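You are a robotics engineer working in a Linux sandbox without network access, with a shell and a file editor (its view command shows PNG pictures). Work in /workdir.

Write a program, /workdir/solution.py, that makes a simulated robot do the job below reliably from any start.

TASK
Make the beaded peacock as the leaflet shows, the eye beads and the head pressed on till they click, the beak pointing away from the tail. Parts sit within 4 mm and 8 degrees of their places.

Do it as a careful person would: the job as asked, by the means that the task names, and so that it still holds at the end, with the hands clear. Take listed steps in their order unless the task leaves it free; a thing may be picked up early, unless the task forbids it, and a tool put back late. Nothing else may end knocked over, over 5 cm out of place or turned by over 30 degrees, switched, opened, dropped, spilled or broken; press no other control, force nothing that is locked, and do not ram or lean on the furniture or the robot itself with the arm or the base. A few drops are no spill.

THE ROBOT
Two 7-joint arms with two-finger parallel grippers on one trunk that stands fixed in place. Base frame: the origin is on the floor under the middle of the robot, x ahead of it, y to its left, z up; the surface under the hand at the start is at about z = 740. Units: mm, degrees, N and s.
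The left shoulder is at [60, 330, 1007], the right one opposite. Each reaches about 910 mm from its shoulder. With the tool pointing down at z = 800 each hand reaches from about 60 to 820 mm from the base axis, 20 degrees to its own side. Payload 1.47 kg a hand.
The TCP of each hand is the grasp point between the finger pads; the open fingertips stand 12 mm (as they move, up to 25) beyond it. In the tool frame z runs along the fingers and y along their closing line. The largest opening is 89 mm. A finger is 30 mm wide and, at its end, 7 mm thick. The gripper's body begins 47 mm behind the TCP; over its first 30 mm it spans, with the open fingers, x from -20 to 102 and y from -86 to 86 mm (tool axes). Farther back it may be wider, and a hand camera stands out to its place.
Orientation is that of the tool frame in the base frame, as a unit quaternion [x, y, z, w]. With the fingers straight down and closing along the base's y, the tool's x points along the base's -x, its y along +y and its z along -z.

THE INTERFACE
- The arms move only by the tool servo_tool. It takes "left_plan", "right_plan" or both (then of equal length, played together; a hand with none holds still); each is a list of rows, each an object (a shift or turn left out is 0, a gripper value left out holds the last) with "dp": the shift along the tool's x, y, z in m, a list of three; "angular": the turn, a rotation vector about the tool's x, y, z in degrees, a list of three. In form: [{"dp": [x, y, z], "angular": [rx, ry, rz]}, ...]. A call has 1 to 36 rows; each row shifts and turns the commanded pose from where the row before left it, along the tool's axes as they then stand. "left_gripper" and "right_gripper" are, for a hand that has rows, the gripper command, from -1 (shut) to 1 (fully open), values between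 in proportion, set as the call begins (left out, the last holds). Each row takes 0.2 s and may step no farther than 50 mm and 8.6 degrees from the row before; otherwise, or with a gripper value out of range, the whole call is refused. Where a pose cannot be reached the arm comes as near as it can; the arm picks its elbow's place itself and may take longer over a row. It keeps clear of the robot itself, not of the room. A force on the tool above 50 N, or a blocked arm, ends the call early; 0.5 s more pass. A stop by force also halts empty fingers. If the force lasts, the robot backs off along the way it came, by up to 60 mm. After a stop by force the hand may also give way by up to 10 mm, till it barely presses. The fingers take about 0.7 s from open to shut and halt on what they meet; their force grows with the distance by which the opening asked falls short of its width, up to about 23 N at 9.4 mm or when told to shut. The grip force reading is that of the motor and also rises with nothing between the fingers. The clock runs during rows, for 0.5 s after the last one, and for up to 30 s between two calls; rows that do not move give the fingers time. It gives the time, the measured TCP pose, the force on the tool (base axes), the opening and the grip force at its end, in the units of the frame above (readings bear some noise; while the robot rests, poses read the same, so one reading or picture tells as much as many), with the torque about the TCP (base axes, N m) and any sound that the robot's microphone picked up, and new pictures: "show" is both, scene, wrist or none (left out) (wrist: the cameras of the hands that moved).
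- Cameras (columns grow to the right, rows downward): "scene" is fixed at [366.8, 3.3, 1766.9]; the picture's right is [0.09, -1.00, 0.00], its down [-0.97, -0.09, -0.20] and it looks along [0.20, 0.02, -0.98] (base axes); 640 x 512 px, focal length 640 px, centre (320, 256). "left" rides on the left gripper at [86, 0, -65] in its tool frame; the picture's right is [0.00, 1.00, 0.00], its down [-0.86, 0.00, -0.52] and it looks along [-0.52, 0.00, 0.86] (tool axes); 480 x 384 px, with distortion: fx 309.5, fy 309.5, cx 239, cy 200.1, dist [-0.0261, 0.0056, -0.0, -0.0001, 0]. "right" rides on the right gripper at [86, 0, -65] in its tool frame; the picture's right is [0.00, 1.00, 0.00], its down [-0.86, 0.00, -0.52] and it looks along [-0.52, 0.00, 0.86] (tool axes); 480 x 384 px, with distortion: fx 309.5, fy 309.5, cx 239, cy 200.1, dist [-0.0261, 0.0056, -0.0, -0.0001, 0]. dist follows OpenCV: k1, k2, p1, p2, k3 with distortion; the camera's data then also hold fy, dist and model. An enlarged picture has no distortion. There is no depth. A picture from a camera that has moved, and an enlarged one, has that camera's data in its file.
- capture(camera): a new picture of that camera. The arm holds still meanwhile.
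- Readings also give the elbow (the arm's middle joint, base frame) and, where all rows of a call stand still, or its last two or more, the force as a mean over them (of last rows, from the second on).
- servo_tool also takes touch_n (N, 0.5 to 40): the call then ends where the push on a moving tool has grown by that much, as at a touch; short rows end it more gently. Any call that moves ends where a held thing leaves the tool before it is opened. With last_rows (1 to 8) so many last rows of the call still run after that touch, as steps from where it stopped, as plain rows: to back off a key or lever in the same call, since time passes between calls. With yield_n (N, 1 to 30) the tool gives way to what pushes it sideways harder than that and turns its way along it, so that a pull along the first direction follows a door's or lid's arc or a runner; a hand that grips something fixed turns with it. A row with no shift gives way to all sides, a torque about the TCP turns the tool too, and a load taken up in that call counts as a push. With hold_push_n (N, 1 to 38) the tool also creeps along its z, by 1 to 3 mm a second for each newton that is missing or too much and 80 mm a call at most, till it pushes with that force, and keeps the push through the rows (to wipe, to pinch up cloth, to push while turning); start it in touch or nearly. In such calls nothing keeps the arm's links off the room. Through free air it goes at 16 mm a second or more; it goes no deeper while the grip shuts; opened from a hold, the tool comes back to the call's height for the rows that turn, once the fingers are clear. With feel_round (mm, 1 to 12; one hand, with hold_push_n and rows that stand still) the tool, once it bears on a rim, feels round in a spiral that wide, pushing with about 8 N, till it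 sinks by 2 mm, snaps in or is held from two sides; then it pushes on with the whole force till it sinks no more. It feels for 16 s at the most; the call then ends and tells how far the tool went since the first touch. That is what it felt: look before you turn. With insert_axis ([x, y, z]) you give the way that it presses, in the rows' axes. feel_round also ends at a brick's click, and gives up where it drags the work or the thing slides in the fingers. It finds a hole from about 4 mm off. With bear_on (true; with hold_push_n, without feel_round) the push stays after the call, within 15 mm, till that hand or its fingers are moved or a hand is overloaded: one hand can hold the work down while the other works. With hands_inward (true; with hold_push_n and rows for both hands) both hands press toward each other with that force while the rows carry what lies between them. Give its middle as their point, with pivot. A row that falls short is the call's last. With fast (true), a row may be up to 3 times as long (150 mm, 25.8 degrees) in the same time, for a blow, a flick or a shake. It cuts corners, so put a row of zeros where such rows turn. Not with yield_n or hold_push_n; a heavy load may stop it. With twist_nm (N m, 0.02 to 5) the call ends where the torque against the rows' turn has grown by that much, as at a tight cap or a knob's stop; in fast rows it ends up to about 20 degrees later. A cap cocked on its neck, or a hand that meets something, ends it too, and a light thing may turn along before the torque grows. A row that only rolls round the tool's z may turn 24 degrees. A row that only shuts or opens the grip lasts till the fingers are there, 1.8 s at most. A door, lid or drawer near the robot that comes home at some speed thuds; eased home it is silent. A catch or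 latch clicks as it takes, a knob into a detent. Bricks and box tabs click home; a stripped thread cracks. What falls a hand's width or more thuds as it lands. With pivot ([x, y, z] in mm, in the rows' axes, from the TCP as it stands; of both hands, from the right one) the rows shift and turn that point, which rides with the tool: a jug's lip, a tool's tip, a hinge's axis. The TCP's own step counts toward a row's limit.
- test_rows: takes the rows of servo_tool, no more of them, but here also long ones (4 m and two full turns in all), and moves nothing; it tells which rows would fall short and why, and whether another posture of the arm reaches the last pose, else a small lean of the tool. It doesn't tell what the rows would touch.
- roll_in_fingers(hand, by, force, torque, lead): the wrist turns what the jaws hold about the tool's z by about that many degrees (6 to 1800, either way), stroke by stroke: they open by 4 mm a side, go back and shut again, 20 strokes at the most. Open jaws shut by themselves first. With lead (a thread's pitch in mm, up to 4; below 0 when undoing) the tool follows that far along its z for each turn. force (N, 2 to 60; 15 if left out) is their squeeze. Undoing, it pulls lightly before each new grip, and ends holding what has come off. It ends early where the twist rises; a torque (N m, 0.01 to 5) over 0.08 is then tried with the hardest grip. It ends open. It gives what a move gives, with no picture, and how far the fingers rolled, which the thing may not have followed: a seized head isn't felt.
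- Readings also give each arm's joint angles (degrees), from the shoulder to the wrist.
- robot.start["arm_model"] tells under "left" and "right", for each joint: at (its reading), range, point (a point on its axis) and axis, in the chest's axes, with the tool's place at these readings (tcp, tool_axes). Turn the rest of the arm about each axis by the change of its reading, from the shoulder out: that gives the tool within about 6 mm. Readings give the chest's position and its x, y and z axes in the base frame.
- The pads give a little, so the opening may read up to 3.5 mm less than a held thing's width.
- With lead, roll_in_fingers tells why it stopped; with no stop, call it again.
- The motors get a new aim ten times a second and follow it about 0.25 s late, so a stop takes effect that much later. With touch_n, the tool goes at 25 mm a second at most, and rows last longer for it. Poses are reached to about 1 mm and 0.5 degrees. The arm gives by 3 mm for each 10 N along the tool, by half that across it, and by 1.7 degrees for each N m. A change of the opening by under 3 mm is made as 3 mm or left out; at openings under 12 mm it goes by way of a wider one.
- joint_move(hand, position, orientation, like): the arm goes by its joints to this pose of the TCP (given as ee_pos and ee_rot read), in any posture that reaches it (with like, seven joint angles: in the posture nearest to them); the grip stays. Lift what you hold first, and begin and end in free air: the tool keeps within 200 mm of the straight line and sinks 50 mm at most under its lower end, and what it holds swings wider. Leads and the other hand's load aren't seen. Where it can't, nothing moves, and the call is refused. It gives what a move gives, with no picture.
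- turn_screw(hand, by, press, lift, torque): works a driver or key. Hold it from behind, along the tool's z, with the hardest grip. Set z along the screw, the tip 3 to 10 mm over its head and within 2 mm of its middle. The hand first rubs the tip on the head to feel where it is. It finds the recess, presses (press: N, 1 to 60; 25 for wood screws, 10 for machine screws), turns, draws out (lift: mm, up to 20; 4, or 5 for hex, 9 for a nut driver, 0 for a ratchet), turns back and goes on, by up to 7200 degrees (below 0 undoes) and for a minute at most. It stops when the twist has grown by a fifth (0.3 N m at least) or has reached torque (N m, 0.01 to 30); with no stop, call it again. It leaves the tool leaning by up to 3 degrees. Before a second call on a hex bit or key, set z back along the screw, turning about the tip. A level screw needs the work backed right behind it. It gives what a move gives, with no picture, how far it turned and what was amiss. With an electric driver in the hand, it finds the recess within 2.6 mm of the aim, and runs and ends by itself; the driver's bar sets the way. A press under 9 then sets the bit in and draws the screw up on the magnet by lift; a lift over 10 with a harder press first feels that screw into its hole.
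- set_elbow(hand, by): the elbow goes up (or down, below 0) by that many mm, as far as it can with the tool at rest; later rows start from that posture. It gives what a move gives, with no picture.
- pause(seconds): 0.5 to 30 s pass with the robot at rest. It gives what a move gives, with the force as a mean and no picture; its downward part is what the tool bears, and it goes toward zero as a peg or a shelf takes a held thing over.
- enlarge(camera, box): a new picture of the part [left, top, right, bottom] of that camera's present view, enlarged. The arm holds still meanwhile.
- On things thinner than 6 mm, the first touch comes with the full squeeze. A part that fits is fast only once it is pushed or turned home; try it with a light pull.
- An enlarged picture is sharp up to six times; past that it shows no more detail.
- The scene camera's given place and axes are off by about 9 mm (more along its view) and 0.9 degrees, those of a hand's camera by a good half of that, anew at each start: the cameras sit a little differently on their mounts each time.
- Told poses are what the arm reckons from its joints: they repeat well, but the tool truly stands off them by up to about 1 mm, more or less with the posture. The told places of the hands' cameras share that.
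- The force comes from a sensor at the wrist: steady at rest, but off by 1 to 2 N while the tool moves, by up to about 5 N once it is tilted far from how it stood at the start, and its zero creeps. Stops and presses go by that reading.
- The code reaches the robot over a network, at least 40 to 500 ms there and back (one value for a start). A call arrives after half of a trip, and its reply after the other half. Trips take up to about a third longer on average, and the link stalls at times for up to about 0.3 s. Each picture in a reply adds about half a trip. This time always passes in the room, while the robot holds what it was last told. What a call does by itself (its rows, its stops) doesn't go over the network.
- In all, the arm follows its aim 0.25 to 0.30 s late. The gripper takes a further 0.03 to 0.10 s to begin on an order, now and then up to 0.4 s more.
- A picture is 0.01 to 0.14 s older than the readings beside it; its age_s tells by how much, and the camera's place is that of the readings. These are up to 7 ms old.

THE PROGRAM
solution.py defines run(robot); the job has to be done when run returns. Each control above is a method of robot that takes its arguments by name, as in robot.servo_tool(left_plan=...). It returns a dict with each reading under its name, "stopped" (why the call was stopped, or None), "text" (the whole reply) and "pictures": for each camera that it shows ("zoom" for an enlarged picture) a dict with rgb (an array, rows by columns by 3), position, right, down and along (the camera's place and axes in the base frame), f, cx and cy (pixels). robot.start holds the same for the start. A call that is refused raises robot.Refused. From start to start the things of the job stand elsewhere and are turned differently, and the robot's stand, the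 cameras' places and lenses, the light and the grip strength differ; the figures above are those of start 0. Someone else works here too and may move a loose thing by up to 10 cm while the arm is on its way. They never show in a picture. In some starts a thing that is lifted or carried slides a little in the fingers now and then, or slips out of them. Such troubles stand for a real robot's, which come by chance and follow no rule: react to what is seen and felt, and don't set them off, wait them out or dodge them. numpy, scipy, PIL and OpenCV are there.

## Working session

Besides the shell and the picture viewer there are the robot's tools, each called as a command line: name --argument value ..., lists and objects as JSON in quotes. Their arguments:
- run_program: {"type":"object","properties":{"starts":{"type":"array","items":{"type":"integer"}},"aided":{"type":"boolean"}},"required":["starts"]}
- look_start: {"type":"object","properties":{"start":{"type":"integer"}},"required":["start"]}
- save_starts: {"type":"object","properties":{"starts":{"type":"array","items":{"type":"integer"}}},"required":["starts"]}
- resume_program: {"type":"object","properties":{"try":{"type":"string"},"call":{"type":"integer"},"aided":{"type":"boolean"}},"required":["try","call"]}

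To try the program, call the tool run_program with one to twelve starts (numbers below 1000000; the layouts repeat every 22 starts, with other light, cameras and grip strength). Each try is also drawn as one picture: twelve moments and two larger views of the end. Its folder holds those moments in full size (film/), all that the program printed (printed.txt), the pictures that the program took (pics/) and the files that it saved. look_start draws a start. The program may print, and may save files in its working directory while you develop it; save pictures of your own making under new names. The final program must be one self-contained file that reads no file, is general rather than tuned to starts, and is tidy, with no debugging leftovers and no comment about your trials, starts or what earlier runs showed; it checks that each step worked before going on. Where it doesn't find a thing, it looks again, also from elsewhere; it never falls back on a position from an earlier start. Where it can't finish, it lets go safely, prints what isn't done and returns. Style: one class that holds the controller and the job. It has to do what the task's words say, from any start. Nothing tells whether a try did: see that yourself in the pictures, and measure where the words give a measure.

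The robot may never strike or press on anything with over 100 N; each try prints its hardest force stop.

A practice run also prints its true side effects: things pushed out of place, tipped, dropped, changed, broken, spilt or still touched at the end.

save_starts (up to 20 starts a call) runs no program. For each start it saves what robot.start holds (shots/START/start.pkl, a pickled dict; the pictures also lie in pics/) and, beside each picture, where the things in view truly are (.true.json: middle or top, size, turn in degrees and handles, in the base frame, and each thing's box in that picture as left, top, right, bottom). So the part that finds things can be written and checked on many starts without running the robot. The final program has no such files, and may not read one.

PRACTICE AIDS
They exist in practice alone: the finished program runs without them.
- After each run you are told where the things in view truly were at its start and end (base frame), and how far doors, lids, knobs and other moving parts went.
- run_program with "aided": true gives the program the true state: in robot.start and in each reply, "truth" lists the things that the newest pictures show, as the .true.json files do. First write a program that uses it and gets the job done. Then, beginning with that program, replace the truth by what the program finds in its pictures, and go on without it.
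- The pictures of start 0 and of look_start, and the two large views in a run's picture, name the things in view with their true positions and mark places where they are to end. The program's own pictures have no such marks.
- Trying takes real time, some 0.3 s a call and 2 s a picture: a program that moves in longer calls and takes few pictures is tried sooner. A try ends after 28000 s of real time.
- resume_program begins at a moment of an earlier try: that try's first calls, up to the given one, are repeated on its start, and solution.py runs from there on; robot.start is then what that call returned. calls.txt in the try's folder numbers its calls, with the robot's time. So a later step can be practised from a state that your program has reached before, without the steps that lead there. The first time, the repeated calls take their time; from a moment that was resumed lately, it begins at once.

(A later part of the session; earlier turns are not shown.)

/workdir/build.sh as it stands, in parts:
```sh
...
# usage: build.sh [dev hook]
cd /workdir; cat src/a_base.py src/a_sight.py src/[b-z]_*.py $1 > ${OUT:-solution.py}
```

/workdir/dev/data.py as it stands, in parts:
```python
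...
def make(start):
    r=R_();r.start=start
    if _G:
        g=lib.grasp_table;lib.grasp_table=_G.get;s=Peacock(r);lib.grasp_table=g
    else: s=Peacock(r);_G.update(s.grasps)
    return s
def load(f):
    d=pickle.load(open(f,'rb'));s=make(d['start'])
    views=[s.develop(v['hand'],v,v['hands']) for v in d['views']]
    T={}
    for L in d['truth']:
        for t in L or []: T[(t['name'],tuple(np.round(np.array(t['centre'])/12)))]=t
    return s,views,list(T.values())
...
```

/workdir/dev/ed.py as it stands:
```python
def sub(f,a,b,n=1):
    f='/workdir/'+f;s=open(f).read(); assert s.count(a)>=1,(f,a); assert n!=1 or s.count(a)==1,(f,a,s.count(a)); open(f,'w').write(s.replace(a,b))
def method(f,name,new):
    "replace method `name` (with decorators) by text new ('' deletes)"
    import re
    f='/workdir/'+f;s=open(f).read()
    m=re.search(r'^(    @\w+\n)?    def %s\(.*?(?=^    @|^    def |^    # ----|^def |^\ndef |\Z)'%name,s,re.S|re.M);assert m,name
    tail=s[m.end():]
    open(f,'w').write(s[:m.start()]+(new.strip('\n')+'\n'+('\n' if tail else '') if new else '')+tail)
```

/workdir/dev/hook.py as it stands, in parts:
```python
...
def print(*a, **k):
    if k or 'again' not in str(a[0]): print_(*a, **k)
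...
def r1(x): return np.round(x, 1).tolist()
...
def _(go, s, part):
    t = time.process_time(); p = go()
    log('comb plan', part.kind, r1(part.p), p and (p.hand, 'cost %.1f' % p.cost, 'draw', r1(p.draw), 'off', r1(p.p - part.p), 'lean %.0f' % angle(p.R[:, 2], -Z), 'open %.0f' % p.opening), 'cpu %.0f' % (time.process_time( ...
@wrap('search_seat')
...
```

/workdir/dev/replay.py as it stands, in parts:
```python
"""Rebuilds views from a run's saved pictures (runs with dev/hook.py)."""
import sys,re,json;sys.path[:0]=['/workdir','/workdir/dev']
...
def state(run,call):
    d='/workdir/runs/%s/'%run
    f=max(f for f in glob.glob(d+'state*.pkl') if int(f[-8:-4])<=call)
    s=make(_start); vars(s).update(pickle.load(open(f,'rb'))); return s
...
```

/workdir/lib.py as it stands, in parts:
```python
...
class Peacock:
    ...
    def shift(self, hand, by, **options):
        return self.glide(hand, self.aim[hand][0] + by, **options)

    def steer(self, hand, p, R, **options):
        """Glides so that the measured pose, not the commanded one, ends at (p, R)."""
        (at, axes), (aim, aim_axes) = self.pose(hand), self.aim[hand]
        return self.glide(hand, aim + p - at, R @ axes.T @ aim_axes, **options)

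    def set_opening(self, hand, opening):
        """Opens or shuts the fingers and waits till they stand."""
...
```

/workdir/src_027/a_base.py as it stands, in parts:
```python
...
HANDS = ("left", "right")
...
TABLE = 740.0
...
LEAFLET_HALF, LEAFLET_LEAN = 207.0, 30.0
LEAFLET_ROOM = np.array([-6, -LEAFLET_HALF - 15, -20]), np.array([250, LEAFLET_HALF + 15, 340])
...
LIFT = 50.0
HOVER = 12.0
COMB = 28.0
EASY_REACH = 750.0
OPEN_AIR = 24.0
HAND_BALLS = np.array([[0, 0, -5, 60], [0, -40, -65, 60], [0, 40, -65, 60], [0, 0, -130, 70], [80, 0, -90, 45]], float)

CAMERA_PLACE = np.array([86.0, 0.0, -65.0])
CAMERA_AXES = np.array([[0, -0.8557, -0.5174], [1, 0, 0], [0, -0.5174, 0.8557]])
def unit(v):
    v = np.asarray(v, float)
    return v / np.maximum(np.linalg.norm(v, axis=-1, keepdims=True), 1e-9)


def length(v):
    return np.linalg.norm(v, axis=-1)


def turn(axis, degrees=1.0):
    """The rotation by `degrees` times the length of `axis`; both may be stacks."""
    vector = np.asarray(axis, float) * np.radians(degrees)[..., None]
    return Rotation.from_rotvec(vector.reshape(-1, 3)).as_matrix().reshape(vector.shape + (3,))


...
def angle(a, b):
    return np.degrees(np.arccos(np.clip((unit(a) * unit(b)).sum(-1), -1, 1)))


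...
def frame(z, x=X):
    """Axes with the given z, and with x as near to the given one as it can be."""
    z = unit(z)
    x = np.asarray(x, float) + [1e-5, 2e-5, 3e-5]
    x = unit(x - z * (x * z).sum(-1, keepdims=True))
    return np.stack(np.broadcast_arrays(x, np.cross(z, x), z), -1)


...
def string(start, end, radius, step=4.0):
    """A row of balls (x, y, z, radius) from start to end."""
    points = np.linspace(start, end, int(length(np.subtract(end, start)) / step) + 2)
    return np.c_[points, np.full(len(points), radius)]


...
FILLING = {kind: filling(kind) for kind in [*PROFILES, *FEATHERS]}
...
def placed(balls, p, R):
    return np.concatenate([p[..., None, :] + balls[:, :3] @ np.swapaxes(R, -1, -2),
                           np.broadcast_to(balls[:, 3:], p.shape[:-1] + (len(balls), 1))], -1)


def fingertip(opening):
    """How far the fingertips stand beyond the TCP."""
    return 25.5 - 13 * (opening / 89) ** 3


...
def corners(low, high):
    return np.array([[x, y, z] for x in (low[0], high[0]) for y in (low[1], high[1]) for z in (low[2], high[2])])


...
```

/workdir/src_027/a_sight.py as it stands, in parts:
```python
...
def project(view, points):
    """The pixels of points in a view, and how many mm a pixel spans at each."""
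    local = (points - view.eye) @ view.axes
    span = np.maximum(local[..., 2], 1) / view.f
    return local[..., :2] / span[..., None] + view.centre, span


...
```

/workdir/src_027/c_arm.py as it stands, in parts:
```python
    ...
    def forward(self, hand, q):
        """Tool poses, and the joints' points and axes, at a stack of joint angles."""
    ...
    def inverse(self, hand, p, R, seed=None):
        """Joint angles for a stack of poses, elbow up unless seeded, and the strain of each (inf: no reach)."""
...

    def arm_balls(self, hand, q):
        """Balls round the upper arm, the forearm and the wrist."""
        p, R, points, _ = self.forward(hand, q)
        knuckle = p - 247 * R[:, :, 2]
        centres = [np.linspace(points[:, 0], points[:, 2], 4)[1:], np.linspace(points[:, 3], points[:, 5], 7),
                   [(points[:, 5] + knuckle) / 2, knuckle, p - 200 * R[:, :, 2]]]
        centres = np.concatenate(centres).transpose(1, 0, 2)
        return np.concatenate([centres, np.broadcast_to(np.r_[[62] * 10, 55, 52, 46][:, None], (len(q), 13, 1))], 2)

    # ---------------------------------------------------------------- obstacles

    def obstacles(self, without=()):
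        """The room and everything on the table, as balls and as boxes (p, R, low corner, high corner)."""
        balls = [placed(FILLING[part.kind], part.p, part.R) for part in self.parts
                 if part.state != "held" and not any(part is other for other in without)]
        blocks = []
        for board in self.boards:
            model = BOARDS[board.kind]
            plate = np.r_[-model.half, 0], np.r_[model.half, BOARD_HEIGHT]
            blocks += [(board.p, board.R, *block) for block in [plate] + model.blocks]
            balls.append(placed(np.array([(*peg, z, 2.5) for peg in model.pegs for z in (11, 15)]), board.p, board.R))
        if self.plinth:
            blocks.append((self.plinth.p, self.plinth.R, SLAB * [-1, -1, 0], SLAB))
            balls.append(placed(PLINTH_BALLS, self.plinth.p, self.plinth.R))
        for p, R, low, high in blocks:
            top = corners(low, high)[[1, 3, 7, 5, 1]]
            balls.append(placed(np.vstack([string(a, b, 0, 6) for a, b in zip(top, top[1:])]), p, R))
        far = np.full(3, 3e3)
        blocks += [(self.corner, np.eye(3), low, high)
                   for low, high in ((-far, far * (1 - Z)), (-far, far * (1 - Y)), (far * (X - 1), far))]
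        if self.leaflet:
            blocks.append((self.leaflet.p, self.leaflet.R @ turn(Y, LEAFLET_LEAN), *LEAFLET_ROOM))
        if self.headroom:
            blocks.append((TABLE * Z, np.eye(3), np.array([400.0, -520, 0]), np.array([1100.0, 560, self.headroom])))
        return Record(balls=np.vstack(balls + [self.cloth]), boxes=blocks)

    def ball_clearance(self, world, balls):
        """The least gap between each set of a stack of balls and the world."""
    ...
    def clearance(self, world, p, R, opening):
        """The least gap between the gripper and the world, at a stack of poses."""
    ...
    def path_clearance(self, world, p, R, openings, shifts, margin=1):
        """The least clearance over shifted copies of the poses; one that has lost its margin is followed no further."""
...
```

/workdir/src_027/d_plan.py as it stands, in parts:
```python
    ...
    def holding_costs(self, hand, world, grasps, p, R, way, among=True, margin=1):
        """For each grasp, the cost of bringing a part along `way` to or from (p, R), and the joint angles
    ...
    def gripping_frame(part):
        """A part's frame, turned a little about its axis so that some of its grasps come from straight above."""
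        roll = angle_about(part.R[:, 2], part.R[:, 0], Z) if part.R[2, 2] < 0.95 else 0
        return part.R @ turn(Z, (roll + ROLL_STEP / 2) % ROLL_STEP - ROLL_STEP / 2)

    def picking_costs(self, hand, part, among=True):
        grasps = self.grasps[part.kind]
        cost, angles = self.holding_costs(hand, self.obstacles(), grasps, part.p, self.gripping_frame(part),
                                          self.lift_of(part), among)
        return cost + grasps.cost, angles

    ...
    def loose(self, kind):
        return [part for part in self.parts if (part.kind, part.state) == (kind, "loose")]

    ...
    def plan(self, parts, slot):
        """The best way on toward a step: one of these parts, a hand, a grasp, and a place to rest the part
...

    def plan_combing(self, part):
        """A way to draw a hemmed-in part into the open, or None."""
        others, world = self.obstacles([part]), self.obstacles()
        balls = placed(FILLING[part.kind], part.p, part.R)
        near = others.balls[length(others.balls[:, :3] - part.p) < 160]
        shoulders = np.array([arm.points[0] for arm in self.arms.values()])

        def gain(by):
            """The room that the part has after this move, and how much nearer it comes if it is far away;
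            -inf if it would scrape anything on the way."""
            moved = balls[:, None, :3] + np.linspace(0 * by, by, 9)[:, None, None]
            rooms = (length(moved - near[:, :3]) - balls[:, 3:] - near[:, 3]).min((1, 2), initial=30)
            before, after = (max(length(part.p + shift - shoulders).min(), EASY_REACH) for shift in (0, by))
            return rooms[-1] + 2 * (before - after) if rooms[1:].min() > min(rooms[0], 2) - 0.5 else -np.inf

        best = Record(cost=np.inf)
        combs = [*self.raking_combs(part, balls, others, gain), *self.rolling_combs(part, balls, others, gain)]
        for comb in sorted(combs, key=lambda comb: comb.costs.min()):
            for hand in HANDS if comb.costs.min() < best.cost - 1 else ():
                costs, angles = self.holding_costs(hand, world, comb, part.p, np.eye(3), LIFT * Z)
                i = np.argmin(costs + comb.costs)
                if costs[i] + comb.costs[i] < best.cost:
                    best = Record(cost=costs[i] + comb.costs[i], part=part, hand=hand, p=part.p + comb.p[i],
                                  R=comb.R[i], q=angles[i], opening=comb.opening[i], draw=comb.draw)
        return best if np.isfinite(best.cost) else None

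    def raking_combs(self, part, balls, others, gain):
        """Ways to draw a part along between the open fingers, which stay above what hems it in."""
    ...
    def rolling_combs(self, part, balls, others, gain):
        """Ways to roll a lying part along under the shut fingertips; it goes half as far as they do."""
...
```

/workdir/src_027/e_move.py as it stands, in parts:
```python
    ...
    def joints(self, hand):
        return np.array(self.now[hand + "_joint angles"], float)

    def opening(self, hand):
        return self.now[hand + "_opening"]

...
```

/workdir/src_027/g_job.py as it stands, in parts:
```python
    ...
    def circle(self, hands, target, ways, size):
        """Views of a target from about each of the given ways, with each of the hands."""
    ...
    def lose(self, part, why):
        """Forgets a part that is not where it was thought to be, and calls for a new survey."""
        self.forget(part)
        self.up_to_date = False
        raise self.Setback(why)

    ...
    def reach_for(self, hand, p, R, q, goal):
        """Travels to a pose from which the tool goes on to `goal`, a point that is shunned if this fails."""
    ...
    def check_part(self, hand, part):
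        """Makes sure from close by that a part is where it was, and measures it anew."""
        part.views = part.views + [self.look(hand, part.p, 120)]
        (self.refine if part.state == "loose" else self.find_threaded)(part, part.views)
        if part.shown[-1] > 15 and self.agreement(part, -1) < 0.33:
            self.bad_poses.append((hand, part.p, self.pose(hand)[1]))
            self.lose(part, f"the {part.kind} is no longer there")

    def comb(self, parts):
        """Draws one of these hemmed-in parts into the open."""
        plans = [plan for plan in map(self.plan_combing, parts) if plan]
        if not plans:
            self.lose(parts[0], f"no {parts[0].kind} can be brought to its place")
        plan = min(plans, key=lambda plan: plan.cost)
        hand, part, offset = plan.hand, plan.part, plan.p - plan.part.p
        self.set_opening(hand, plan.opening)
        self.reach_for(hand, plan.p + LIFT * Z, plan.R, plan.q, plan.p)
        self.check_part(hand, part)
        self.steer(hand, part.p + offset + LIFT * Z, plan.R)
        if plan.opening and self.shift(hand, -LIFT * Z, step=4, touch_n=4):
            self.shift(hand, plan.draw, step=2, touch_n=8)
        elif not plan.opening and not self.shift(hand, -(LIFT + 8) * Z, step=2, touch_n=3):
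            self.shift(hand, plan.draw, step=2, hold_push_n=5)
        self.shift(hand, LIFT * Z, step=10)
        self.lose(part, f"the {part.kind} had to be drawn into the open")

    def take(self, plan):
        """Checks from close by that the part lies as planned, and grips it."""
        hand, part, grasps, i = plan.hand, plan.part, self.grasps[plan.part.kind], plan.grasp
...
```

View /workdir/runs/027_start82/film.png

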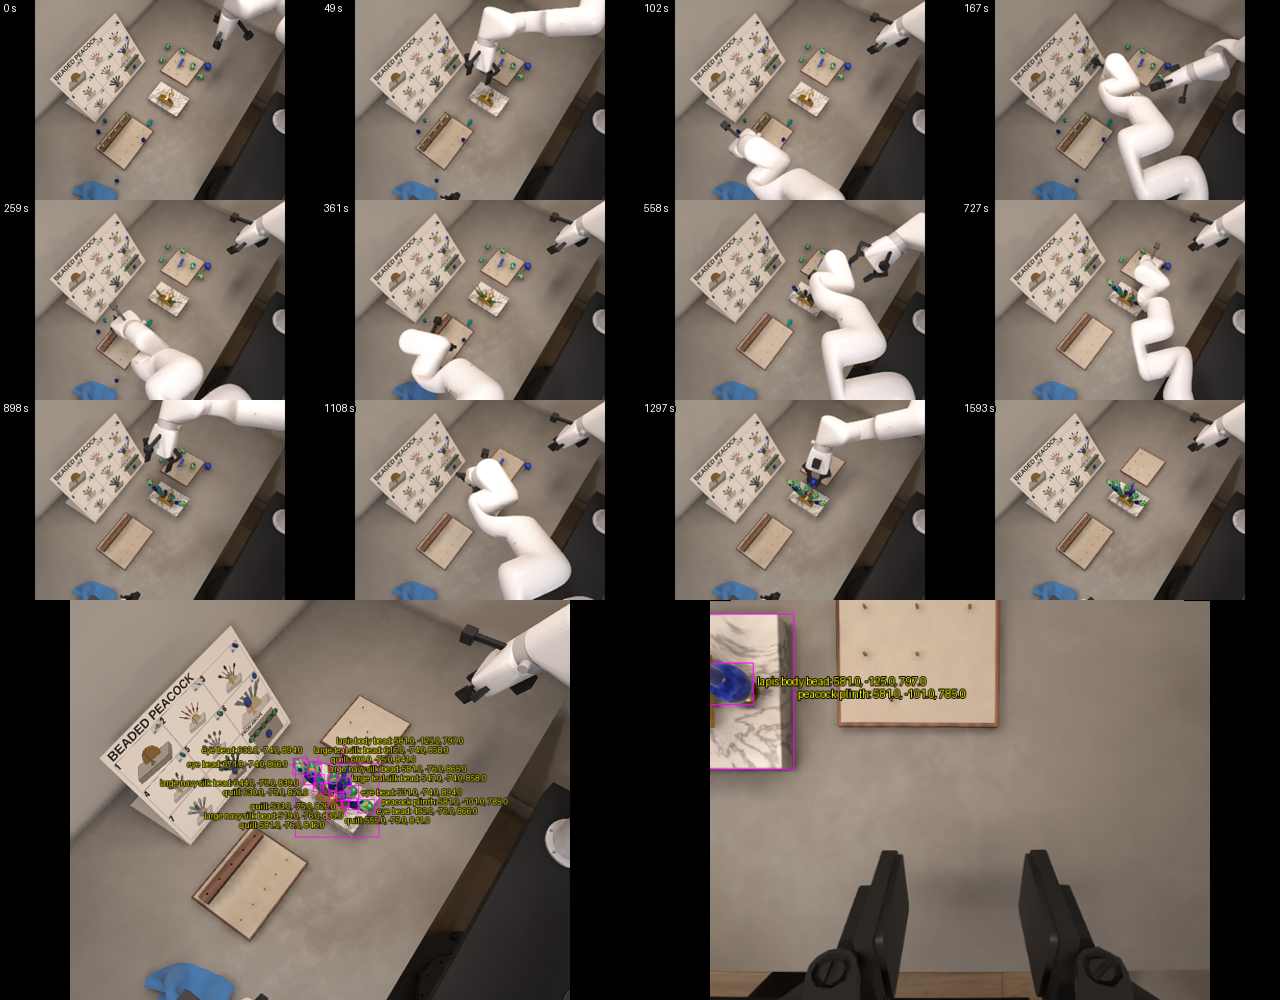

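```bash
cd /workdir && ls runs/027_start82/film; cat > /tmp/t6.py <<'E'
import sys;sys.path[:0]=['/workdir','/workdir/dev']
from replay import *
for c in (447,481,514):
    s=state('027_start82',c)
    pl=s.plan(s.loose('eye'),1); g=s.grasps['eye']; F=s.gripping_frame(pl.part)
    p,R=pl.part.p+F@g.p[pl.grasp],F@g.R[pl.grasp]
    q=s.inverse(pl.hand,p[None],R[None],pl.q)[0]
    b=s.arm_balls(pl.hand,q)[0]; w=s.obstacles()
    print(c,pl.hand,pl.cost,p,R[:,2].round(2),q)
    pts=s.forward(pl.hand,q)[2][0];print(pts.round())
    for ball in b:
        d=length(w.balls[:,:3]-ball[:3])-w.balls[:,3]; i=d.argmin()
        if d[i]<130: print('  ',ball.round(),'centre distance %.0f'%d[i],w.balls[i].round())
E
python3 /tmp/t6.py
```

```text
00_0s.png
01_49s.png
02_102s.png
03_167s.png
04_259s.png
05_361s.png
06_558s.png
07_727s.png
08_898s.png
09_1108s.png
10_1297s.png
11_1593s.png
447 right 3.073631683493987 [ 584.5 -333.5  779.1] [ 0.  -0.1 -1. ] [[  3.8  25.7  -3.2 116.6  -3.9  37.   82.3]]
[[  60. -330. 1007.]
 [  60. -330. 1007.]
 [ 187. -321. 1271.]
 [ 234. -321. 1248.]
 [ 505. -323. 1025.]
 [ 505. -323. 1025.]
 [ 582. -324.  929.]]
481 right 3.0285307522225526 [ 584.6 -333.8  778.8] [ 0. -0. -1.] [[  2.9  25.9  -2.8 116.2  -1.5  37.5  79.8]]
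[[  60. -330. 1007.]
 [  60. -330. 1007.]
 [ 188. -324. 1271.]
 [ 235. -324. 1248.]
 [ 507. -327. 1025.]
 [ 507. -327. 1025.]
 [ 584. -328.  928.]]
514 right 2.9153406036909013 [ 584.9 -333.8  779. ] [ 0. -0. -1.] [[  2.1  26.   -2.4 115.9   0.6  38.   77.8]]
[[  60. -330. 1007.]
 [  60. -330. 1007.]
 [ 189. -325. 1270.]
 [ 236. -326. 1247.]
 [ 508. -330. 1026.]
 [ 508. -330. 1026.]
 [ 585. -332.  929.]]
```

```bash
cd /workdir && cat > /tmp/t6.py <<'E'
import sys;sys.path[:0]=['/workdir','/workdir/dev']
from replay import *
for c in (447,481,514):
    s=state('027_start82',c); old=s.picking_costs
    s.picking_costs=lambda h,part,among=True: (old(h,part,among)[0]+(50 if h=='right' else 0),old(h,part,among)[1])
    part=min(s.loose('eye'),key=lambda p:length(p.p-[584,-331,762]))
    pl=s.plan([part],1); g=s.grasps['eye']; F=s.gripping_frame(pl.part)
    p,R=pl.part.p+F@g.p[pl.grasp],F@g.R[pl.grasp]
    q=s.inverse(pl.hand,p[None],R[None],pl.q)[0]
    b=s.arm_balls(pl.hand,q)[0]; w=s.obstacles()
    print(c,pl.hand,pl.cost,p,R[:,2].round(2),q,pl.q)
    pts=s.forward(pl.hand,q)[2][0];print(pts.round().tolist())
    for ball in b:
        d=length(w.balls[:,:3]-ball[:3])-w.balls[:,3]; i=d.argmin()
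        if d[i]<150: print('  ',ball.round(),'centre distance %.0f'%d[i],w.balls[i].round())
E
python3 /tmp/t6.py
```

```text
447 left 4.233578755889577 [ 583.3 -327.8  779.6] [ 0.1 -0.7 -0.7] [[ 39.6  75.3  21.7  49.5  27.5  18.6 -63.8]] [ 39.3  68.5  20.1  53.8  27.5  20.5 -60.9]
[[60.0, 330.0, 1007.0], [60.0, 330.0, 1007.0], [279.0, 149.0, 1081.0], [276.0, 127.0, 1034.0], [474.0, -138.0, 917.0], [474.0, -138.0, 917.0], [560.0, -217.0, 878.0]]
   [408. -50. 956.  62.] centre distance 104 [479. -75. 878.   5.]
   [441. -94. 936.  62.] centre distance 68 [479. -75. 878.   5.]
   [ 474. -138.  917.   62.] centre distance 68 [486. -75. 871.  11.]
   [ 510. -142.  930.   55.] centre distance 80 [488. -75. 869.  12.]
   [ 546. -146.  942.   52.] centre distance 89 [535. -76. 886.   2.]
   [ 553. -180.  911.   46.] centre distance 101 [ 581. -126.  828.    2.]
481 left 8.696247317185975 [ 583.5 -328.2  779.5] [ 0.1 -0.7 -0.7] [[ 40.9  75.5  18.9  47.6  26.6  20.9 -60.9]] [ 40.7  68.7  17.5  51.9  26.5  22.9 -58.2]
[[60.0, 330.0, 1007.0], [60.0, 330.0, 1007.0], [275.0, 144.0, 1080.0], [273.0, 123.0, 1032.0], [477.0, -140.0, 920.0], [477.0, -140.0, 920.0], [561.0, -221.0, 881.0]]
   [409. -52. 958.  62.] centre distance 104 [480. -74. 878.   5.]
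   [443. -96. 939.  62.] centre distance 70 [480. -74. 878.   5.]
   [ 477. -140.  920.   62.] centre distance 72 [487. -74. 871.  11.]
   [ 512. -145.  934.   55.] centre distance 87 [489. -74. 869.  12.]
   [ 547. -151.  947.   52.] centre distance 97 [581. -75. 895.   2.]
   [ 554. -185.  916.   46.] centre distance 108 [ 581. -125.  828.    2.]
514 left 9.336891101818406 [ 583.5 -326.8  784.1] [ 0.1 -0.7 -0.7] [[ 44.9  74.2   9.8  46.5  36.4  24.5 117.2]] [ 45.   67.7   8.2  50.4  35.9  26.7 119.8]
[[60.0, 330.0, 1007.0], [60.0, 330.0, 1007.0], [260.0, 131.0, 1087.0], [264.0, 115.0, 1037.0], [477.0, -144.0, 932.0], [477.0, -144.0, 932.0], [562.0, -222.0, 889.0]]
   [406. -58. 967.  62.] centre distance 113 [480. -74. 877.   5.]
   [ 441. -101.  949.   62.] centre distance 81 [480. -74. 877.   5.]
   [ 477. -144.  932.   62.] centre distance 82 [485. -74. 873.   9.]
   [ 512. -149.  944.   55.] centre distance 95 [535. -75. 885.   2.]
   [ 548. -154.  957.   52.] centre distance 104 [581. -75. 895.   2.]
   [ 554. -187.  924.   46.] centre distance 115 [ 582. -125.  828.    2.]
```

View /workdir/runs/027_start82/film/07_727s.png

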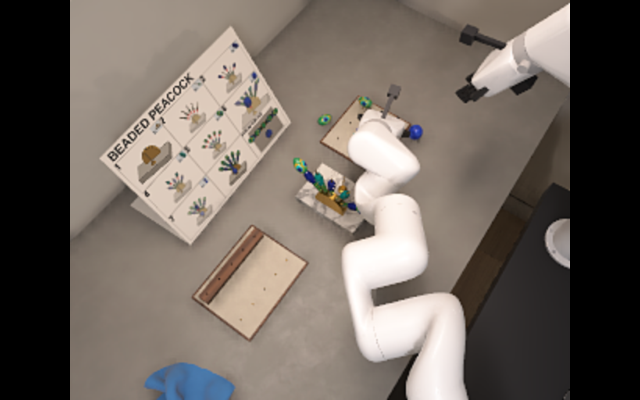

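```bash
cd /workdir && ls shots | tr '\n' ' '; cat > /tmp/t7.py <<'E'
import sys;sys.path[:0]=['/workdir','/workdir/dev']
from replay import *
ims=[]
for n in sys.argv[1:]:
    st=pickle.load(open(f'/workdir/shots/{n}/start.pkl','rb')); s=make(st); pic=st['pictures']['scene']
    v=Record(eye=np.array(pic['position']),axes=np.array([pic['right'],pic['down'],pic['along']]).T,f=pic['f'],centre=np.array([pic['cx'],pic['cy']]))
    im=np.ascontiguousarray(pic['rgb'][...,::-1])
    for h in HANDS:
        q=s.joints(h)[None]; b=s.arm_balls(h,q)[0]; px,span=project(v,b[:,:3])
        for a,r in zip(px,b[:,3]/span): cv2.circle(im,tuple(a.round().astype(int)),int(r),(0,0,255),1,cv2.LINE_AA)
        _,_,pts,ax=s.forward(h,q); e=project(v,np.array([pts[0,5],pts[0,5]+100*ax[0,5]]))[0].round().astype(int)
        cv2.arrowedLine(im,tuple(e[0]),tuple(e[1]),(255,0,0),1)
    ims.append(im)
cv2.imwrite('v/a.jpg',np.vstack([np.hstack(ims[:2]),np.hstack(ims[2:4])]))
E
python3 /tmp/t7.py 0 1 2 3; cat >> /tmp/t6.py <<'E'
    ax=s.forward(pl.hand,q)[3][0]; d=np.array([486,-75,871])-pts[5]; print('eye rel. wrist: along forearm %.0f, along axis 6 %.0f, third %.0f'%(d@unit(pts[5]-pts[3]),d@ax[5],d@np.cross(ax[4],ax[5])), 'axis5',ax[4].round(2), unit(pts[5]-pts[3]).round(2))
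E
python3 /tmp/t6.py | grep rel
```

```text
0 1 10 11 12 13 14 15 16 17 18 19 2 20 21 3 4 5 6 7 8 9 eye rel. wrist: along forearm -26, along axis 6 77, third 6 axis5 [-0.4  0.7  0.5] [ 0.6 -0.8 -0.3]
eye rel. wrist: along forearm -28, along axis 6 79, third 13 axis5 [-0.5  0.7  0.5] [ 0.6 -0.8 -0.3]
eye rel. wrist: along forearm -27, along axis 6 90, third 16 axis5 [-0.5  0.7  0.5] [ 0.6 -0.7 -0.3]
```

View /workdir/v/a.jpg

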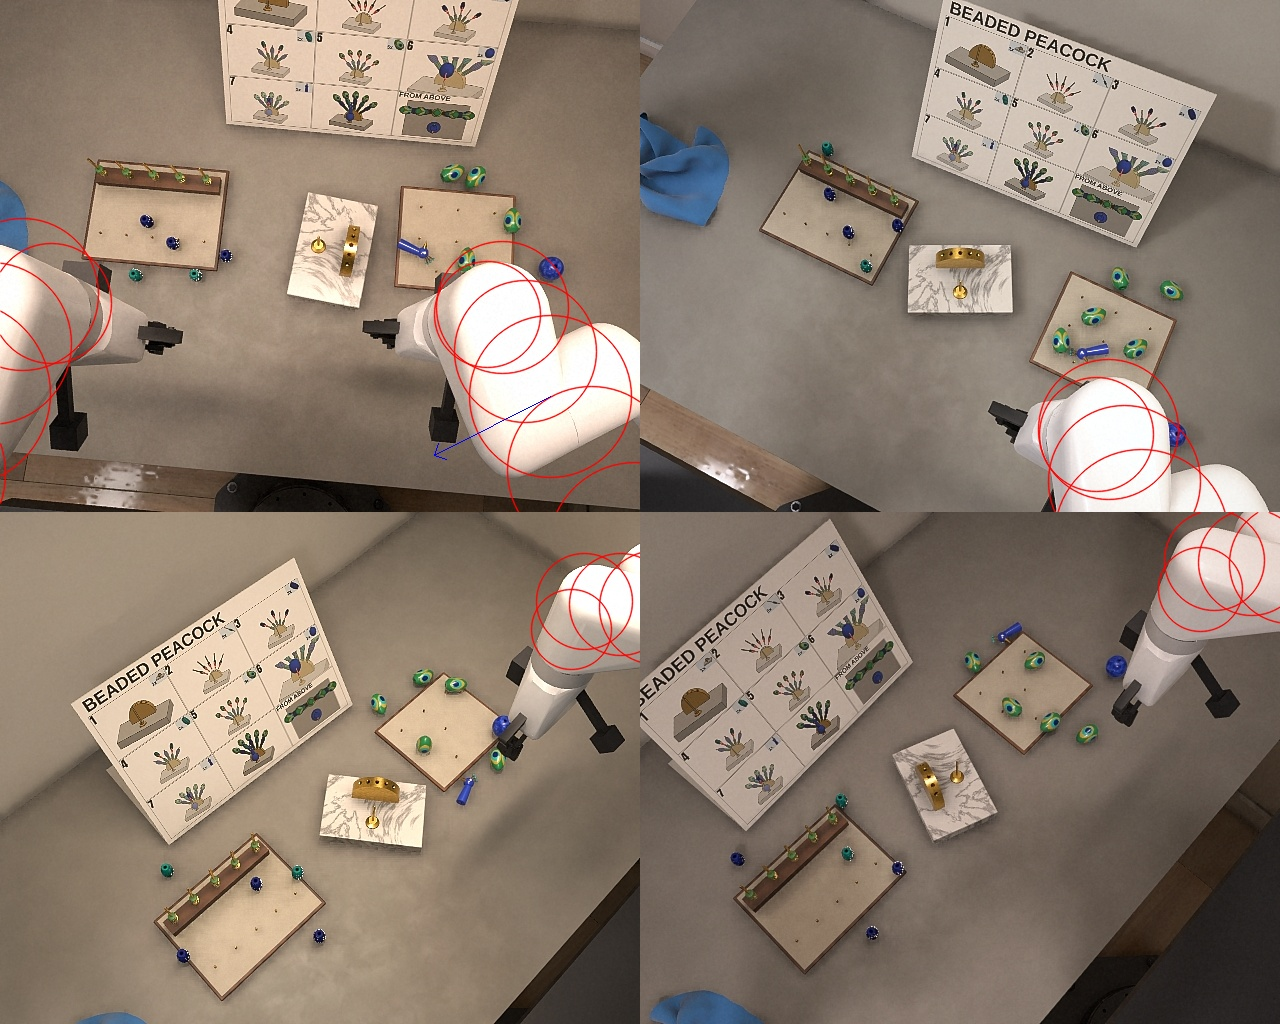

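```bash
cd /workdir && cat > /tmp/e5.py <<'E'
import sys;sys.path[:0]=['/workdir/dev']
from ed import *
method('src/c_arm.py','arm_balls','''
    def arm_balls(self, hand, q):
        """Balls round the upper arm, the forearm, the housing on its side, and the wrist."""
        p, R, points, axes = self.forward(hand, q)
        knuckle, housing = p - 247 * R[:, :, 2], points[:, 5] + 38 * axes[:, 5]
        centres = [np.linspace(points[:, 0], points[:, 2], 4)[1:], np.linspace(points[:, 3], points[:, 5], 7),
                   [housing + 60 * unit(points[:, 3] - points[:, 5]), housing],
                   [(points[:, 5] + knuckle) / 2, knuckle, p - 200 * R[:, :, 2]]]
        radii = np.r_[[62] * 10, 50, 52, 55, 52, 46]
        return np.dstack([np.concatenate(centres).transpose(1, 0, 2), np.tile(radii, (len(q), 1))])
''')
f='/workdir/src/d_plan.py';s=open(f).read()
s=s[:s.index('    def plan_combing')]+'''    def plan_combing(self, part):
        """A way to move a hemmed-in part toward the open, or None. A comb is a stack of tool poses, told from
        the part's middle, with the way that the tool comes in by, its stroke, and how that moves the part."""
        others, world = self.obstacles([part]), self.obstacles()
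        balls = placed(FILLING[part.kind], 0 * part.p, part.R)
        itself, best = Record(balls=balls, boxes=world.boxes[-1:]), Record(cost=np.inf)
        combs = [*self.raking_combs(balls), *self.poking_combs(balls), *self.rolling_combs(part, balls)]
        gains = {move: self.gain(part, others, np.array(move)) for move in {tuple(comb.move) for comb in combs}}
        for comb in combs:
            comb.costs = comb.costs - gains[tuple(comb.move)] / 4
        for comb in sorted(combs, key=lambda comb: comb.costs.min()):
            if not comb.costs.min() < best.cost - 1:
                break
            fit = self.stroke_is_clean(part, comb, itself, others)
            for hand in HANDS if fit.any() else ():
                costs, angles = self.holding_costs(hand, world, comb, part.p, np.eye(3), comb.way, fit)
                i = np.argmin(costs + comb.costs)
                if costs[i] + comb.costs[i] < best.cost:
                    best = Record(cost=costs[i] + comb.costs[i], part=part, hand=hand, p=part.p + comb.p[i],
                                  R=comb.R[i], q=angles[i], opening=comb.opening[i], comb=comb)
        return best if np.isfinite(best.cost) else None
'''
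open(f,'w').write(s)
E
grep -n "itself\|boxes\[-1" src/*.py | head; cat dev/offline.py | head -60
```

```text
src/d_plan.py:182:        itself, radius = Record(balls=balls, boxes=others.boxes[-1:]), balls[:, 3].max()
src/d_plan.py:196:                    before, after = (self.clearance(itself, part.p + p + d * unit(draw), R, opening) for d in (0, 12))
import sys;sys.path.insert(0,'/workdir/dev')
from lay import *
first=sys.argv[1]
for f in sys.argv[2:]:
    s=layout(f);t0=time.time();out=[];done_until(s,first)
    for x in s.parts: x.rests=0
    for kind,slot in s.undone():
        site=s.site(kind,slot);o=kind[0]
        for _ in range(5):
            p=s.plan(kind,slot)
            if p is None:
                part=[x for x in s.parts if x.kind==kind and x.state=='loose'][0];c=s.plan_combing(part)
                if c is None: o+='!!NONE';break
                o+='[comb %s %.1f %s lean %.0f z %.1f]'%(c.hand[0],c.cost,c.draw[:2].round(),angle(c.R[:,2],-Z),c.p[2]-part.p[2]);part.p=part.p+c.draw-4*unit(c.draw);continue
            g=s.grasps[kind];o+='%s%.1f(s%.0f h%.0f c%.1f)'%(p.hand[0].upper(),p.cost,angle(-g.R[p.grasp][:,2],Z),g.height[p.grasp],g.cost[p.grasp]);part=p.part
            if not p.rest: break
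            part.p,part.R,part.rests=p.rest.p*[1,1,0]+Z*resting_height(kind,p.rest.R),p.rest.R,part.rests+1;o+='>%s'%('u' if part.R[2,2]>.9 else 'l')
        part.p,part.R,part.state,part.slot=site.p,site.R,'set',slot;out.append(o)
    print(f,'%.0fs'%(time.time()-t0),' '.join(out),flush=True)
```

```bash
cd /workdir && cat > /tmp/e5.py <<'E'
import sys;sys.path[:0]=['/workdir/dev']
from ed import *
method('src/c_arm.py','arm_balls','''
    def arm_balls(self, hand, q):
        """Balls round the upper arm, the forearm, the housing on its side, and the wrist."""
        p, R, points, axes = self.forward(hand, q)
        knuckle, housing = p - 247 * R[:, :, 2], points[:, 5] + 38 * axes[:, 5]
        centres = [np.linspace(points[:, 0], points[:, 2], 4)[1:], np.linspace(points[:, 3], points[:, 5], 7),
                   [housing + 60 * unit(points[:, 3] - points[:, 5]), housing],
                   [(points[:, 5] + knuckle) / 2, knuckle, p - 200 * R[:, :, 2]]]
        radii = np.r_[[62] * 10, 50, 52, 55, 52, 46]
        return np.dstack([np.concatenate(centres).transpose(1, 0, 2), np.tile(radii, (len(q), 1))])
''')
sub('src/c_arm.py','''turn(Y, LEAFLET_LEAN), *LEAFLET_ROOM))
''','''turn(Y, LEAFLET_LEAN), *LEAFLET_ROOM))
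            balls.append(placed(string((0, -LEAFLET_HALF, 8), (0, LEAFLET_HALF, 8), 0, 6), self.leaflet.p, self.leaflet.R))
''')
f='/workdir/src/d_plan.py';s=open(f).read()
s=s[:s.index('    def plan_combing')]+'''    def plan_combing(self, part):
        """A way to move a hemmed-in part toward the open, or None.

        A comb is a stack of tool poses, told from the part's middle, with their costs, the way that the tool
        comes in by and the stroke that it draws. A part that is rolled goes half as far as the tool."""
        others, world = self.obstacles([part]), self.obstacles()
        balls, best = placed(FILLING[part.kind], 0 * part.p, part.R), Record(cost=np.inf)
        combs = [*self.raking_combs(balls), *self.poking_combs(balls), *self.rolling_combs(part, balls)]
        moves = [tuple(comb.draw / (1 + comb.rolls)) for comb in combs]
        gains = {move: self.gain(part, others, np.array(move)) for move in set(moves)}
        for comb, move in zip(combs, moves):
            comb.costs = comb.costs + length(comb.draw) / 30 - gains[move] / 4
        for comb in sorted(combs, key=lambda comb: comb.costs.min()):
            if comb.costs.min() >= best.cost - 1:
                break
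            clean = self.clean_strokes(part, comb, others)
            for hand in HANDS if clean.any() else ():
                costs, angles = self.holding_costs(hand, world, comb, part.p, np.eye(3), comb.way, clean)
                i = np.argmin(costs + comb.costs)
                if costs[i] + comb.costs[i] < best.cost:
                    best = Record(cost=costs[i] + comb.costs[i], part=part, hand=hand, comb=comb, p=part.p + comb.p[i],
                                  R=comb.R[i], q=angles[i])
        return best if np.isfinite(best.cost) else None

    def gain(self, part, others, by):
        """How good a move is for a part: room round it, no tall thing near, and less far if it is far away.
        Gives -inf if the part would scrape anything on the way."""
        near = others.balls[length(others.balls[:, :3] - part.p) < 220]
        balls = placed(FILLING[part.kind], np.linspace(part.p, part.p + by, 9), part.R)[:, :, None]
        rooms = (length(balls[..., :3] - near[:, :3]) - balls[..., 3] - near[:, 3]).min((1, 2), initial=30)
        if rooms[1:].min() < min(rooms[0], 2) - 0.5:
            return -np.inf
        sky = length((near[near[:, 2] > TABLE + 45, :3] - part.p - by)[:, :2]).min(initial=90)
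        shoulders = np.array([arm.points[0] for arm in self.arms.values()])
        before, after = (max(length(p - shoulders).min(), EASY_REACH) for p in (part.p, part.p + by))
        return rooms[-1] + sky / 4 + 2 * (before - after)

    def clean_strokes(self, part, comb, others):
        """Which of a comb's poses meet the part early in the stroke, and nothing else till the tool is out again."""
        p, itself = part.p + comb.p, Record(balls=placed(FILLING[part.kind], part.p, part.R), boxes=others.boxes[-1:])
        before, after = (self.clearance(itself, p + d * unit(comb.draw), comb.R, comb.opening[0]) for d in (0, 12))
        clean = (before > 1) & (after < -1) | comb.rolls
        path = [*np.linspace(0, comb.draw, 6), *(comb.draw + np.outer((0.3, 0.6, 1), comb.way))]
        clean[clean] = self.path_clearance(others, p[clean], comb.R[clean], comb.opening[clean], path) > 1 + 2 * comb.rolls
        return clean

    @staticmethod
    def raking_combs(balls):
        """Ways to draw a part along between the open fingers, which stay above what hems it in."""
        radius = balls[:, 3].max()
        for flat, lean in product(turn(Z, np.arange(0, 360, 15.0)) @ frame(-Z), (0.0, 30.0, -30.0, 55.0, -55.0)):
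            across, R = balls[:, :3] @ flat[:, 1], flat @ turn(Y, lean)
            low, high = (across - balls[:, 3]).min(), (across + balls[:, 3]).max()
            opening = min(high - low, 2 * radius + 45) + 8
            tips = np.array([(low + high) / 2 * flat[:, 1] + along * flat[:, 0] + share * radius * Z
                             for along in (-14, -7, 0, 7, 14) for share in (-0.2, 0.2, 0.4, 0.6)])
            p = tips - R @ (-15.5 * np.sign(R[2, 0].round(3)), 0, fingertip(opening))
            for stroke in (*STROKES, *-STROKES):
                yield Record(p=p, R=np.tile(R, (len(p), 1, 1)), opening=np.full(len(p), opening), rolls=False,
                             costs=tips[:, 2] / 3 + abs(lean) / 20, way=LIFT * Z, draw=stroke * flat[:, 1])

    @staticmethod
    def poking_combs(balls):
        """Ways to push a part along with the tips of the shut fingers, which lean as they have to."""
        bottom, tips = (balls[:, 2] - balls[:, 3]).min(), corners((-15.5, -7, 0), (15.5, 7, fingertip(0)))[1::2]
        spots = np.array(list(product(range(-58, -7, 7), (0, 6, -6), (bottom + 2.5, 0))))
        for flat, (lean, bearing) in product(turn(Z, np.arange(0, 360, 15.0)), POKES):
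            turns = flat @ turn(Z, bearing) @ turn(Y, 180 - lean) @ turn(Z, np.arange(0, 360, 90.0))
            ends = tips @ turns.transpose(0, 2, 1)
            lead = np.exp(ends @ flat[:, 0])[..., None]
            fronts, lows = (lead * ends).sum(1) / lead.sum(1), ends[..., 2].min(1)
            p = (spots @ flat.T - np.c_[fronts[:, :2], lows][:, None]).reshape(-1, 3)
            heights = spots[:, 2] + (fronts[:, 2] - lows)[:, None]
            costs = (2 + lean / 20 + np.maximum(heights, 0) / 3 + abs(spots[:, 1]) / 4).ravel()
            for stroke in STROKES:
                yield Record(p=p, R=np.repeat(turns, len(spots), 0), opening=np.zeros(len(p)), rolls=False,
                             costs=costs, way=-LIFT * turns[0, :, 2], draw=stroke * flat[:, 0])

    @staticmethod
    def rolling_combs(part, balls):
        """Ways to roll a lying part along under the shut fingertips."""
        tops = balls[:, :3] + balls[:, 3:] * Z
        crown = tops[tops[:, 2] > tops[:, 2].max() - 0.5].mean(0) + (fingertip(0) + 2) * Z
        if abs(part.R[2, 2]) < 0.5 and part.kind != "head":
            for way, lead in product(np.outer((1, -1), unit(np.cross(Z, part.R[:, 2]))), (10, 0)):
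                yield Record(p=np.tile(crown - lead * way, (2, 1)), R=frame(-Z, [way, -way]), opening=np.zeros(2),
                             rolls=True, costs=np.full(2, 0 if part.kind == "quill" else 5), way=LIFT * Z,
                             draw=2 * (lead + 11) * way)
'''
open(f,'w').write(s)
sub('src/a_base.py','COMB = 28.0\nEASY_REACH = 750.0\n','''EASY_REACH = 750.0
# How far a hemmed-in part is moved at a time; and for a poke, the tool's lean and its bearing from the stroke.
STROKES = np.array([28.0, 48.0])
POKES = [(0.0, 0.0), (70.0, 0.0), *product((30.0, 55.0), (0.0, 45.0, -45.0, 90.0, -90.0))]
''')
method('src/g_job.py','comb','''
    def comb(self, parts):
        """Moves one of these hemmed-in parts toward the open."""
        plans = [plan for plan in map(self.plan_combing, parts) if plan]
        if not plans:
            self.lose(parts[0], f"no {parts[0].kind} can be brought to its place")
        plan = min(plans, key=lambda plan: plan.cost)
        hand, part, comb, offset = plan.hand, plan.part, plan.comb, plan.p - plan.part.p
        self.set_opening(hand, comb.opening[0])
        self.reach_for(hand, plan.p + comb.way, plan.R, plan.q, plan.p)
        self.check_part(hand, part)
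        self.steer(hand, part.p + offset + comb.way, plan.R)
        if comb.rolls and not self.shift(hand, -comb.way - 8 * Z, step=2, touch_n=3):
            self.shift(hand, comb.draw, step=2, hold_push_n=5)
        elif not comb.rolls and self.shift(hand, -comb.way, step=4, touch_n=4):
            self.shift(hand, comb.draw, step=2, touch_n=8)
        self.shift(hand, comb.way, step=10)
        self.bad_poses.append((hand, plan.p, plan.R))
        self.lose(part, f"the {part.kind} had to be moved toward the open")
''')
sub('dev/hook.py','''r1(p.draw), 'off', r1(p.p - part.p), 'lean %.0f' % angle(p.R[:, 2], -Z), 'open %.0f' % p.opening)''','''r1(p.comb.draw), 'off', r1(p.p - part.p), 'z', r1(p.R[:, 2]), 'open %.0f' % p.comb.opening[0], 'rolls' * p.comb.rolls)''')
E
python3 /tmp/e5.py; OUT=lib.py ./build.sh; cat > /tmp/t8.py <<'E'
import sys;sys.path[:0]=['/workdir','/workdir/dev']
from replay import *
def show(s,part):
    t=time.time();cb=s.plan_combing(part)
    print(part.kind,part.p.round(),part.R[:,2].round(1),cb and (cb.hand,round(cb.cost,1),'draw',cb.comb.draw.round(),'z',cb.R[:,2].round(2),'x',cb.R[:,0].round(2),'p',(cb.p-part.p).round(),'open',round(cb.comb.opening[0]),cb.comb.rolls),'%.0fs'%(time.time()-t),flush=True);return cb
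if __name__=='__main__':
  s=state('027_start66',686);print(s.leaflet.p);part=s.loose('eye')[0]
  for _ in range(4):
    cb=show(s,part)
    if not cb: break
    part.p=part.p+cb.comb.draw-5*unit(cb.comb.draw)
    c=[s.picking_costs(h,part)[0].min() for h in HANDS];print(c)
    if np.isfinite(c).any(): break
  s=state('026_start52',780);show(s,s.loose('navy')[0])
E
python3 /tmp/t8.py
```

```text
[798. -26. 740.]
eye [695. -43. 753.] [-0.9 -0.4 -0. ] ('left', np.float64(6.4), 'draw', array([ -7., -27.,   0.]), 'z', array([-0.1, -0.5, -0.9]), 'x', array([ 0.2,  0.8, -0.5]), 'p', array([13., 47., 19.]), 'open', 0, False) 5s
[np.float64(inf), np.float64(inf)]
eye [689. -65. 753.] [-0.9 -0.4 -0. ] ('right', np.float64(5.6), 'draw', array([ 7., 27.,  0.]), 'z', array([ 0.1,  0.5, -0.9]), 'x', array([ 1. , -0.3,  0. ]), 'p', array([ -5., -42.,  15.]), 'open', 0, False) 5s
[np.float64(inf), np.float64(inf)]
eye [695. -43. 753.] [-0.9 -0.4 -0. ] ('left', np.float64(6.4), 'draw', array([ -7., -27.,   0.]), 'z', array([-0.1, -0.5, -0.9]), 'x', array([ 0.2,  0.8, -0.5]), 'p', array([13., 47., 19.]), 'open', 0, False) 5s
[np.float64(inf), np.float64(inf)]
eye [689. -65. 753.] [-0.9 -0.4 -0. ] ('right', np.float64(5.6), 'draw', array([ 7., 27.,  0.]), 'z', array([ 0.1,  0.5, -0.9]), 'x', array([ 1. , -0.3,  0. ]), 'p', array([ -5., -42.,  15.]), 'open', 0, False) 5s
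[np.float64(inf), np.float64(inf)]
navy [869. 251. 749.] [-0.6  0.8 -0. ] ('left', np.float64(-18.4), 'draw', array([-42., -24.,   0.]), 'z', array([ 0.4, -0.7, -0.6]), 'x', array([ 0.3, -0.5,  0.8]), 'p', array([-13.,  22.,  25.]), 'open', 27, False) 3s
```

```bash
cd /workdir && cat > /tmp/e6.py <<'E'
import sys;sys.path[:0]=['/workdir/dev']
from ed import *
sub('src/c_arm.py','''            balls.append(placed(string((0, -LEAFLET_HALF, 8), (0, LEAFLET_HALF, 8), 0, 6), self.leaflet.p, self.leaflet.R))
''','')
method('src/d_plan.py','gain','''
    def gain(self, part, others, by):
        """How good a move is for a part, or -inf if it would scrape anything on the way. What counts is room
        for it and for a grasp, no tall thing near, and coming nearer if it is far away."""
        p, shoulders = part.p + by, np.array([arm.points[0] for arm in self.arms.values()])
        balls = placed(FILLING[part.kind], np.linspace(part.p, p, 12), part.R)
        bottom = (balls[0, :, 2] - balls[0, :, 3]).min()
        walls = Record(balls=others.balls, boxes=[box for box in others.boxes if box[0][2] + box[3][2] > bottom + 5])
        rooms = np.minimum(self.ball_clearance(walls, balls), 30)
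        if rooms[1:].min() < min(rooms[0], 2) - 0.7:
            return -np.inf
        grasps, R = self.grasps[part.kind], self.gripping_frame(part)
        plain = ((R @ grasps.R)[:, 2, 2] < -0.6) & (grasps.cost < 1.5)
        gaps = self.path_clearance(others, p + grasps.p[plain] @ R.T, R @ grasps.R[plain], grasps.opening[plain],
                                   np.outer((0, 0.5, 1), LIFT * Z))
        sky = length((others.balls[others.balls[:, 2] > TABLE + 45, :3] - p)[:, :2]).min(initial=90)
        before, after = (max(length(at - shoulders).min(), EASY_REACH) for at in (part.p, p))
        return rooms[-1] + 25 * (gaps > 2).any() + sky / 4 + 2 * (before - after)
''')
sub('src/a_base.py','STROKES = np.array([28.0, 48.0])','STROKES = np.array([28.0, 48.0, 70.0])')
sub('src/d_plan.py','path = [*np.linspace(0, comb.draw, 6)','path = [*np.linspace(0, comb.draw, 8)')
E
python3 /tmp/e6.py; OUT=lib.py ./build.sh; python3 /tmp/t8.py
```

```text
[798. -26. 740.]
eye [695. -43. 753.] [-0.9 -0.4 -0. ] ('left', np.float64(7.8), 'draw', array([ 14., -24.,   0.]), 'z', array([-0.1, -0.5, -0.9]), 'x', array([ 0.2,  0.8, -0.5]), 'p', array([ 1., 38., 30.]), 'open', 0, False) 5s
[np.float64(inf), np.float64(inf)]
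eye [707. -63. 753.] [-0.9 -0.4 -0. ] ('right', np.float64(-3.7), 'draw', array([ 24., -14.,   0.]), 'z', array([ 0.4,  0.7, -0.6]), 'x', array([0.3, 0.5, 0.8]), 'p', array([ -4., -10.,  29.]), 'open', 41, False) 4s
[np.float64(inf), np.float64(inf)]
eye [727. -74. 753.] [-0.9 -0.4 -0. ] ('right', np.float64(-6.5), 'draw', array([ 20., -20.,   0.]), 'z', array([ 0.6,  0.6, -0.6]), 'x', array([0.4, 0.4, 0.8]), 'p', array([-17., -19.,  24.]), 'open', 37, False) 5s
[np.float64(inf), np.float64(5.9797830631993705)]
navy [869. 251. 749.] [-0.6  0.8 -0. ] ('left', np.float64(0.4), 'draw', array([34., 34., -0.]), 'z', array([ 0.6, -0.6, -0.6]), 'x', array([ 0.4, -0.4,  0.8]), 'p', array([-18.,  18.,  25.]), 'open', 28, False) 6s
```

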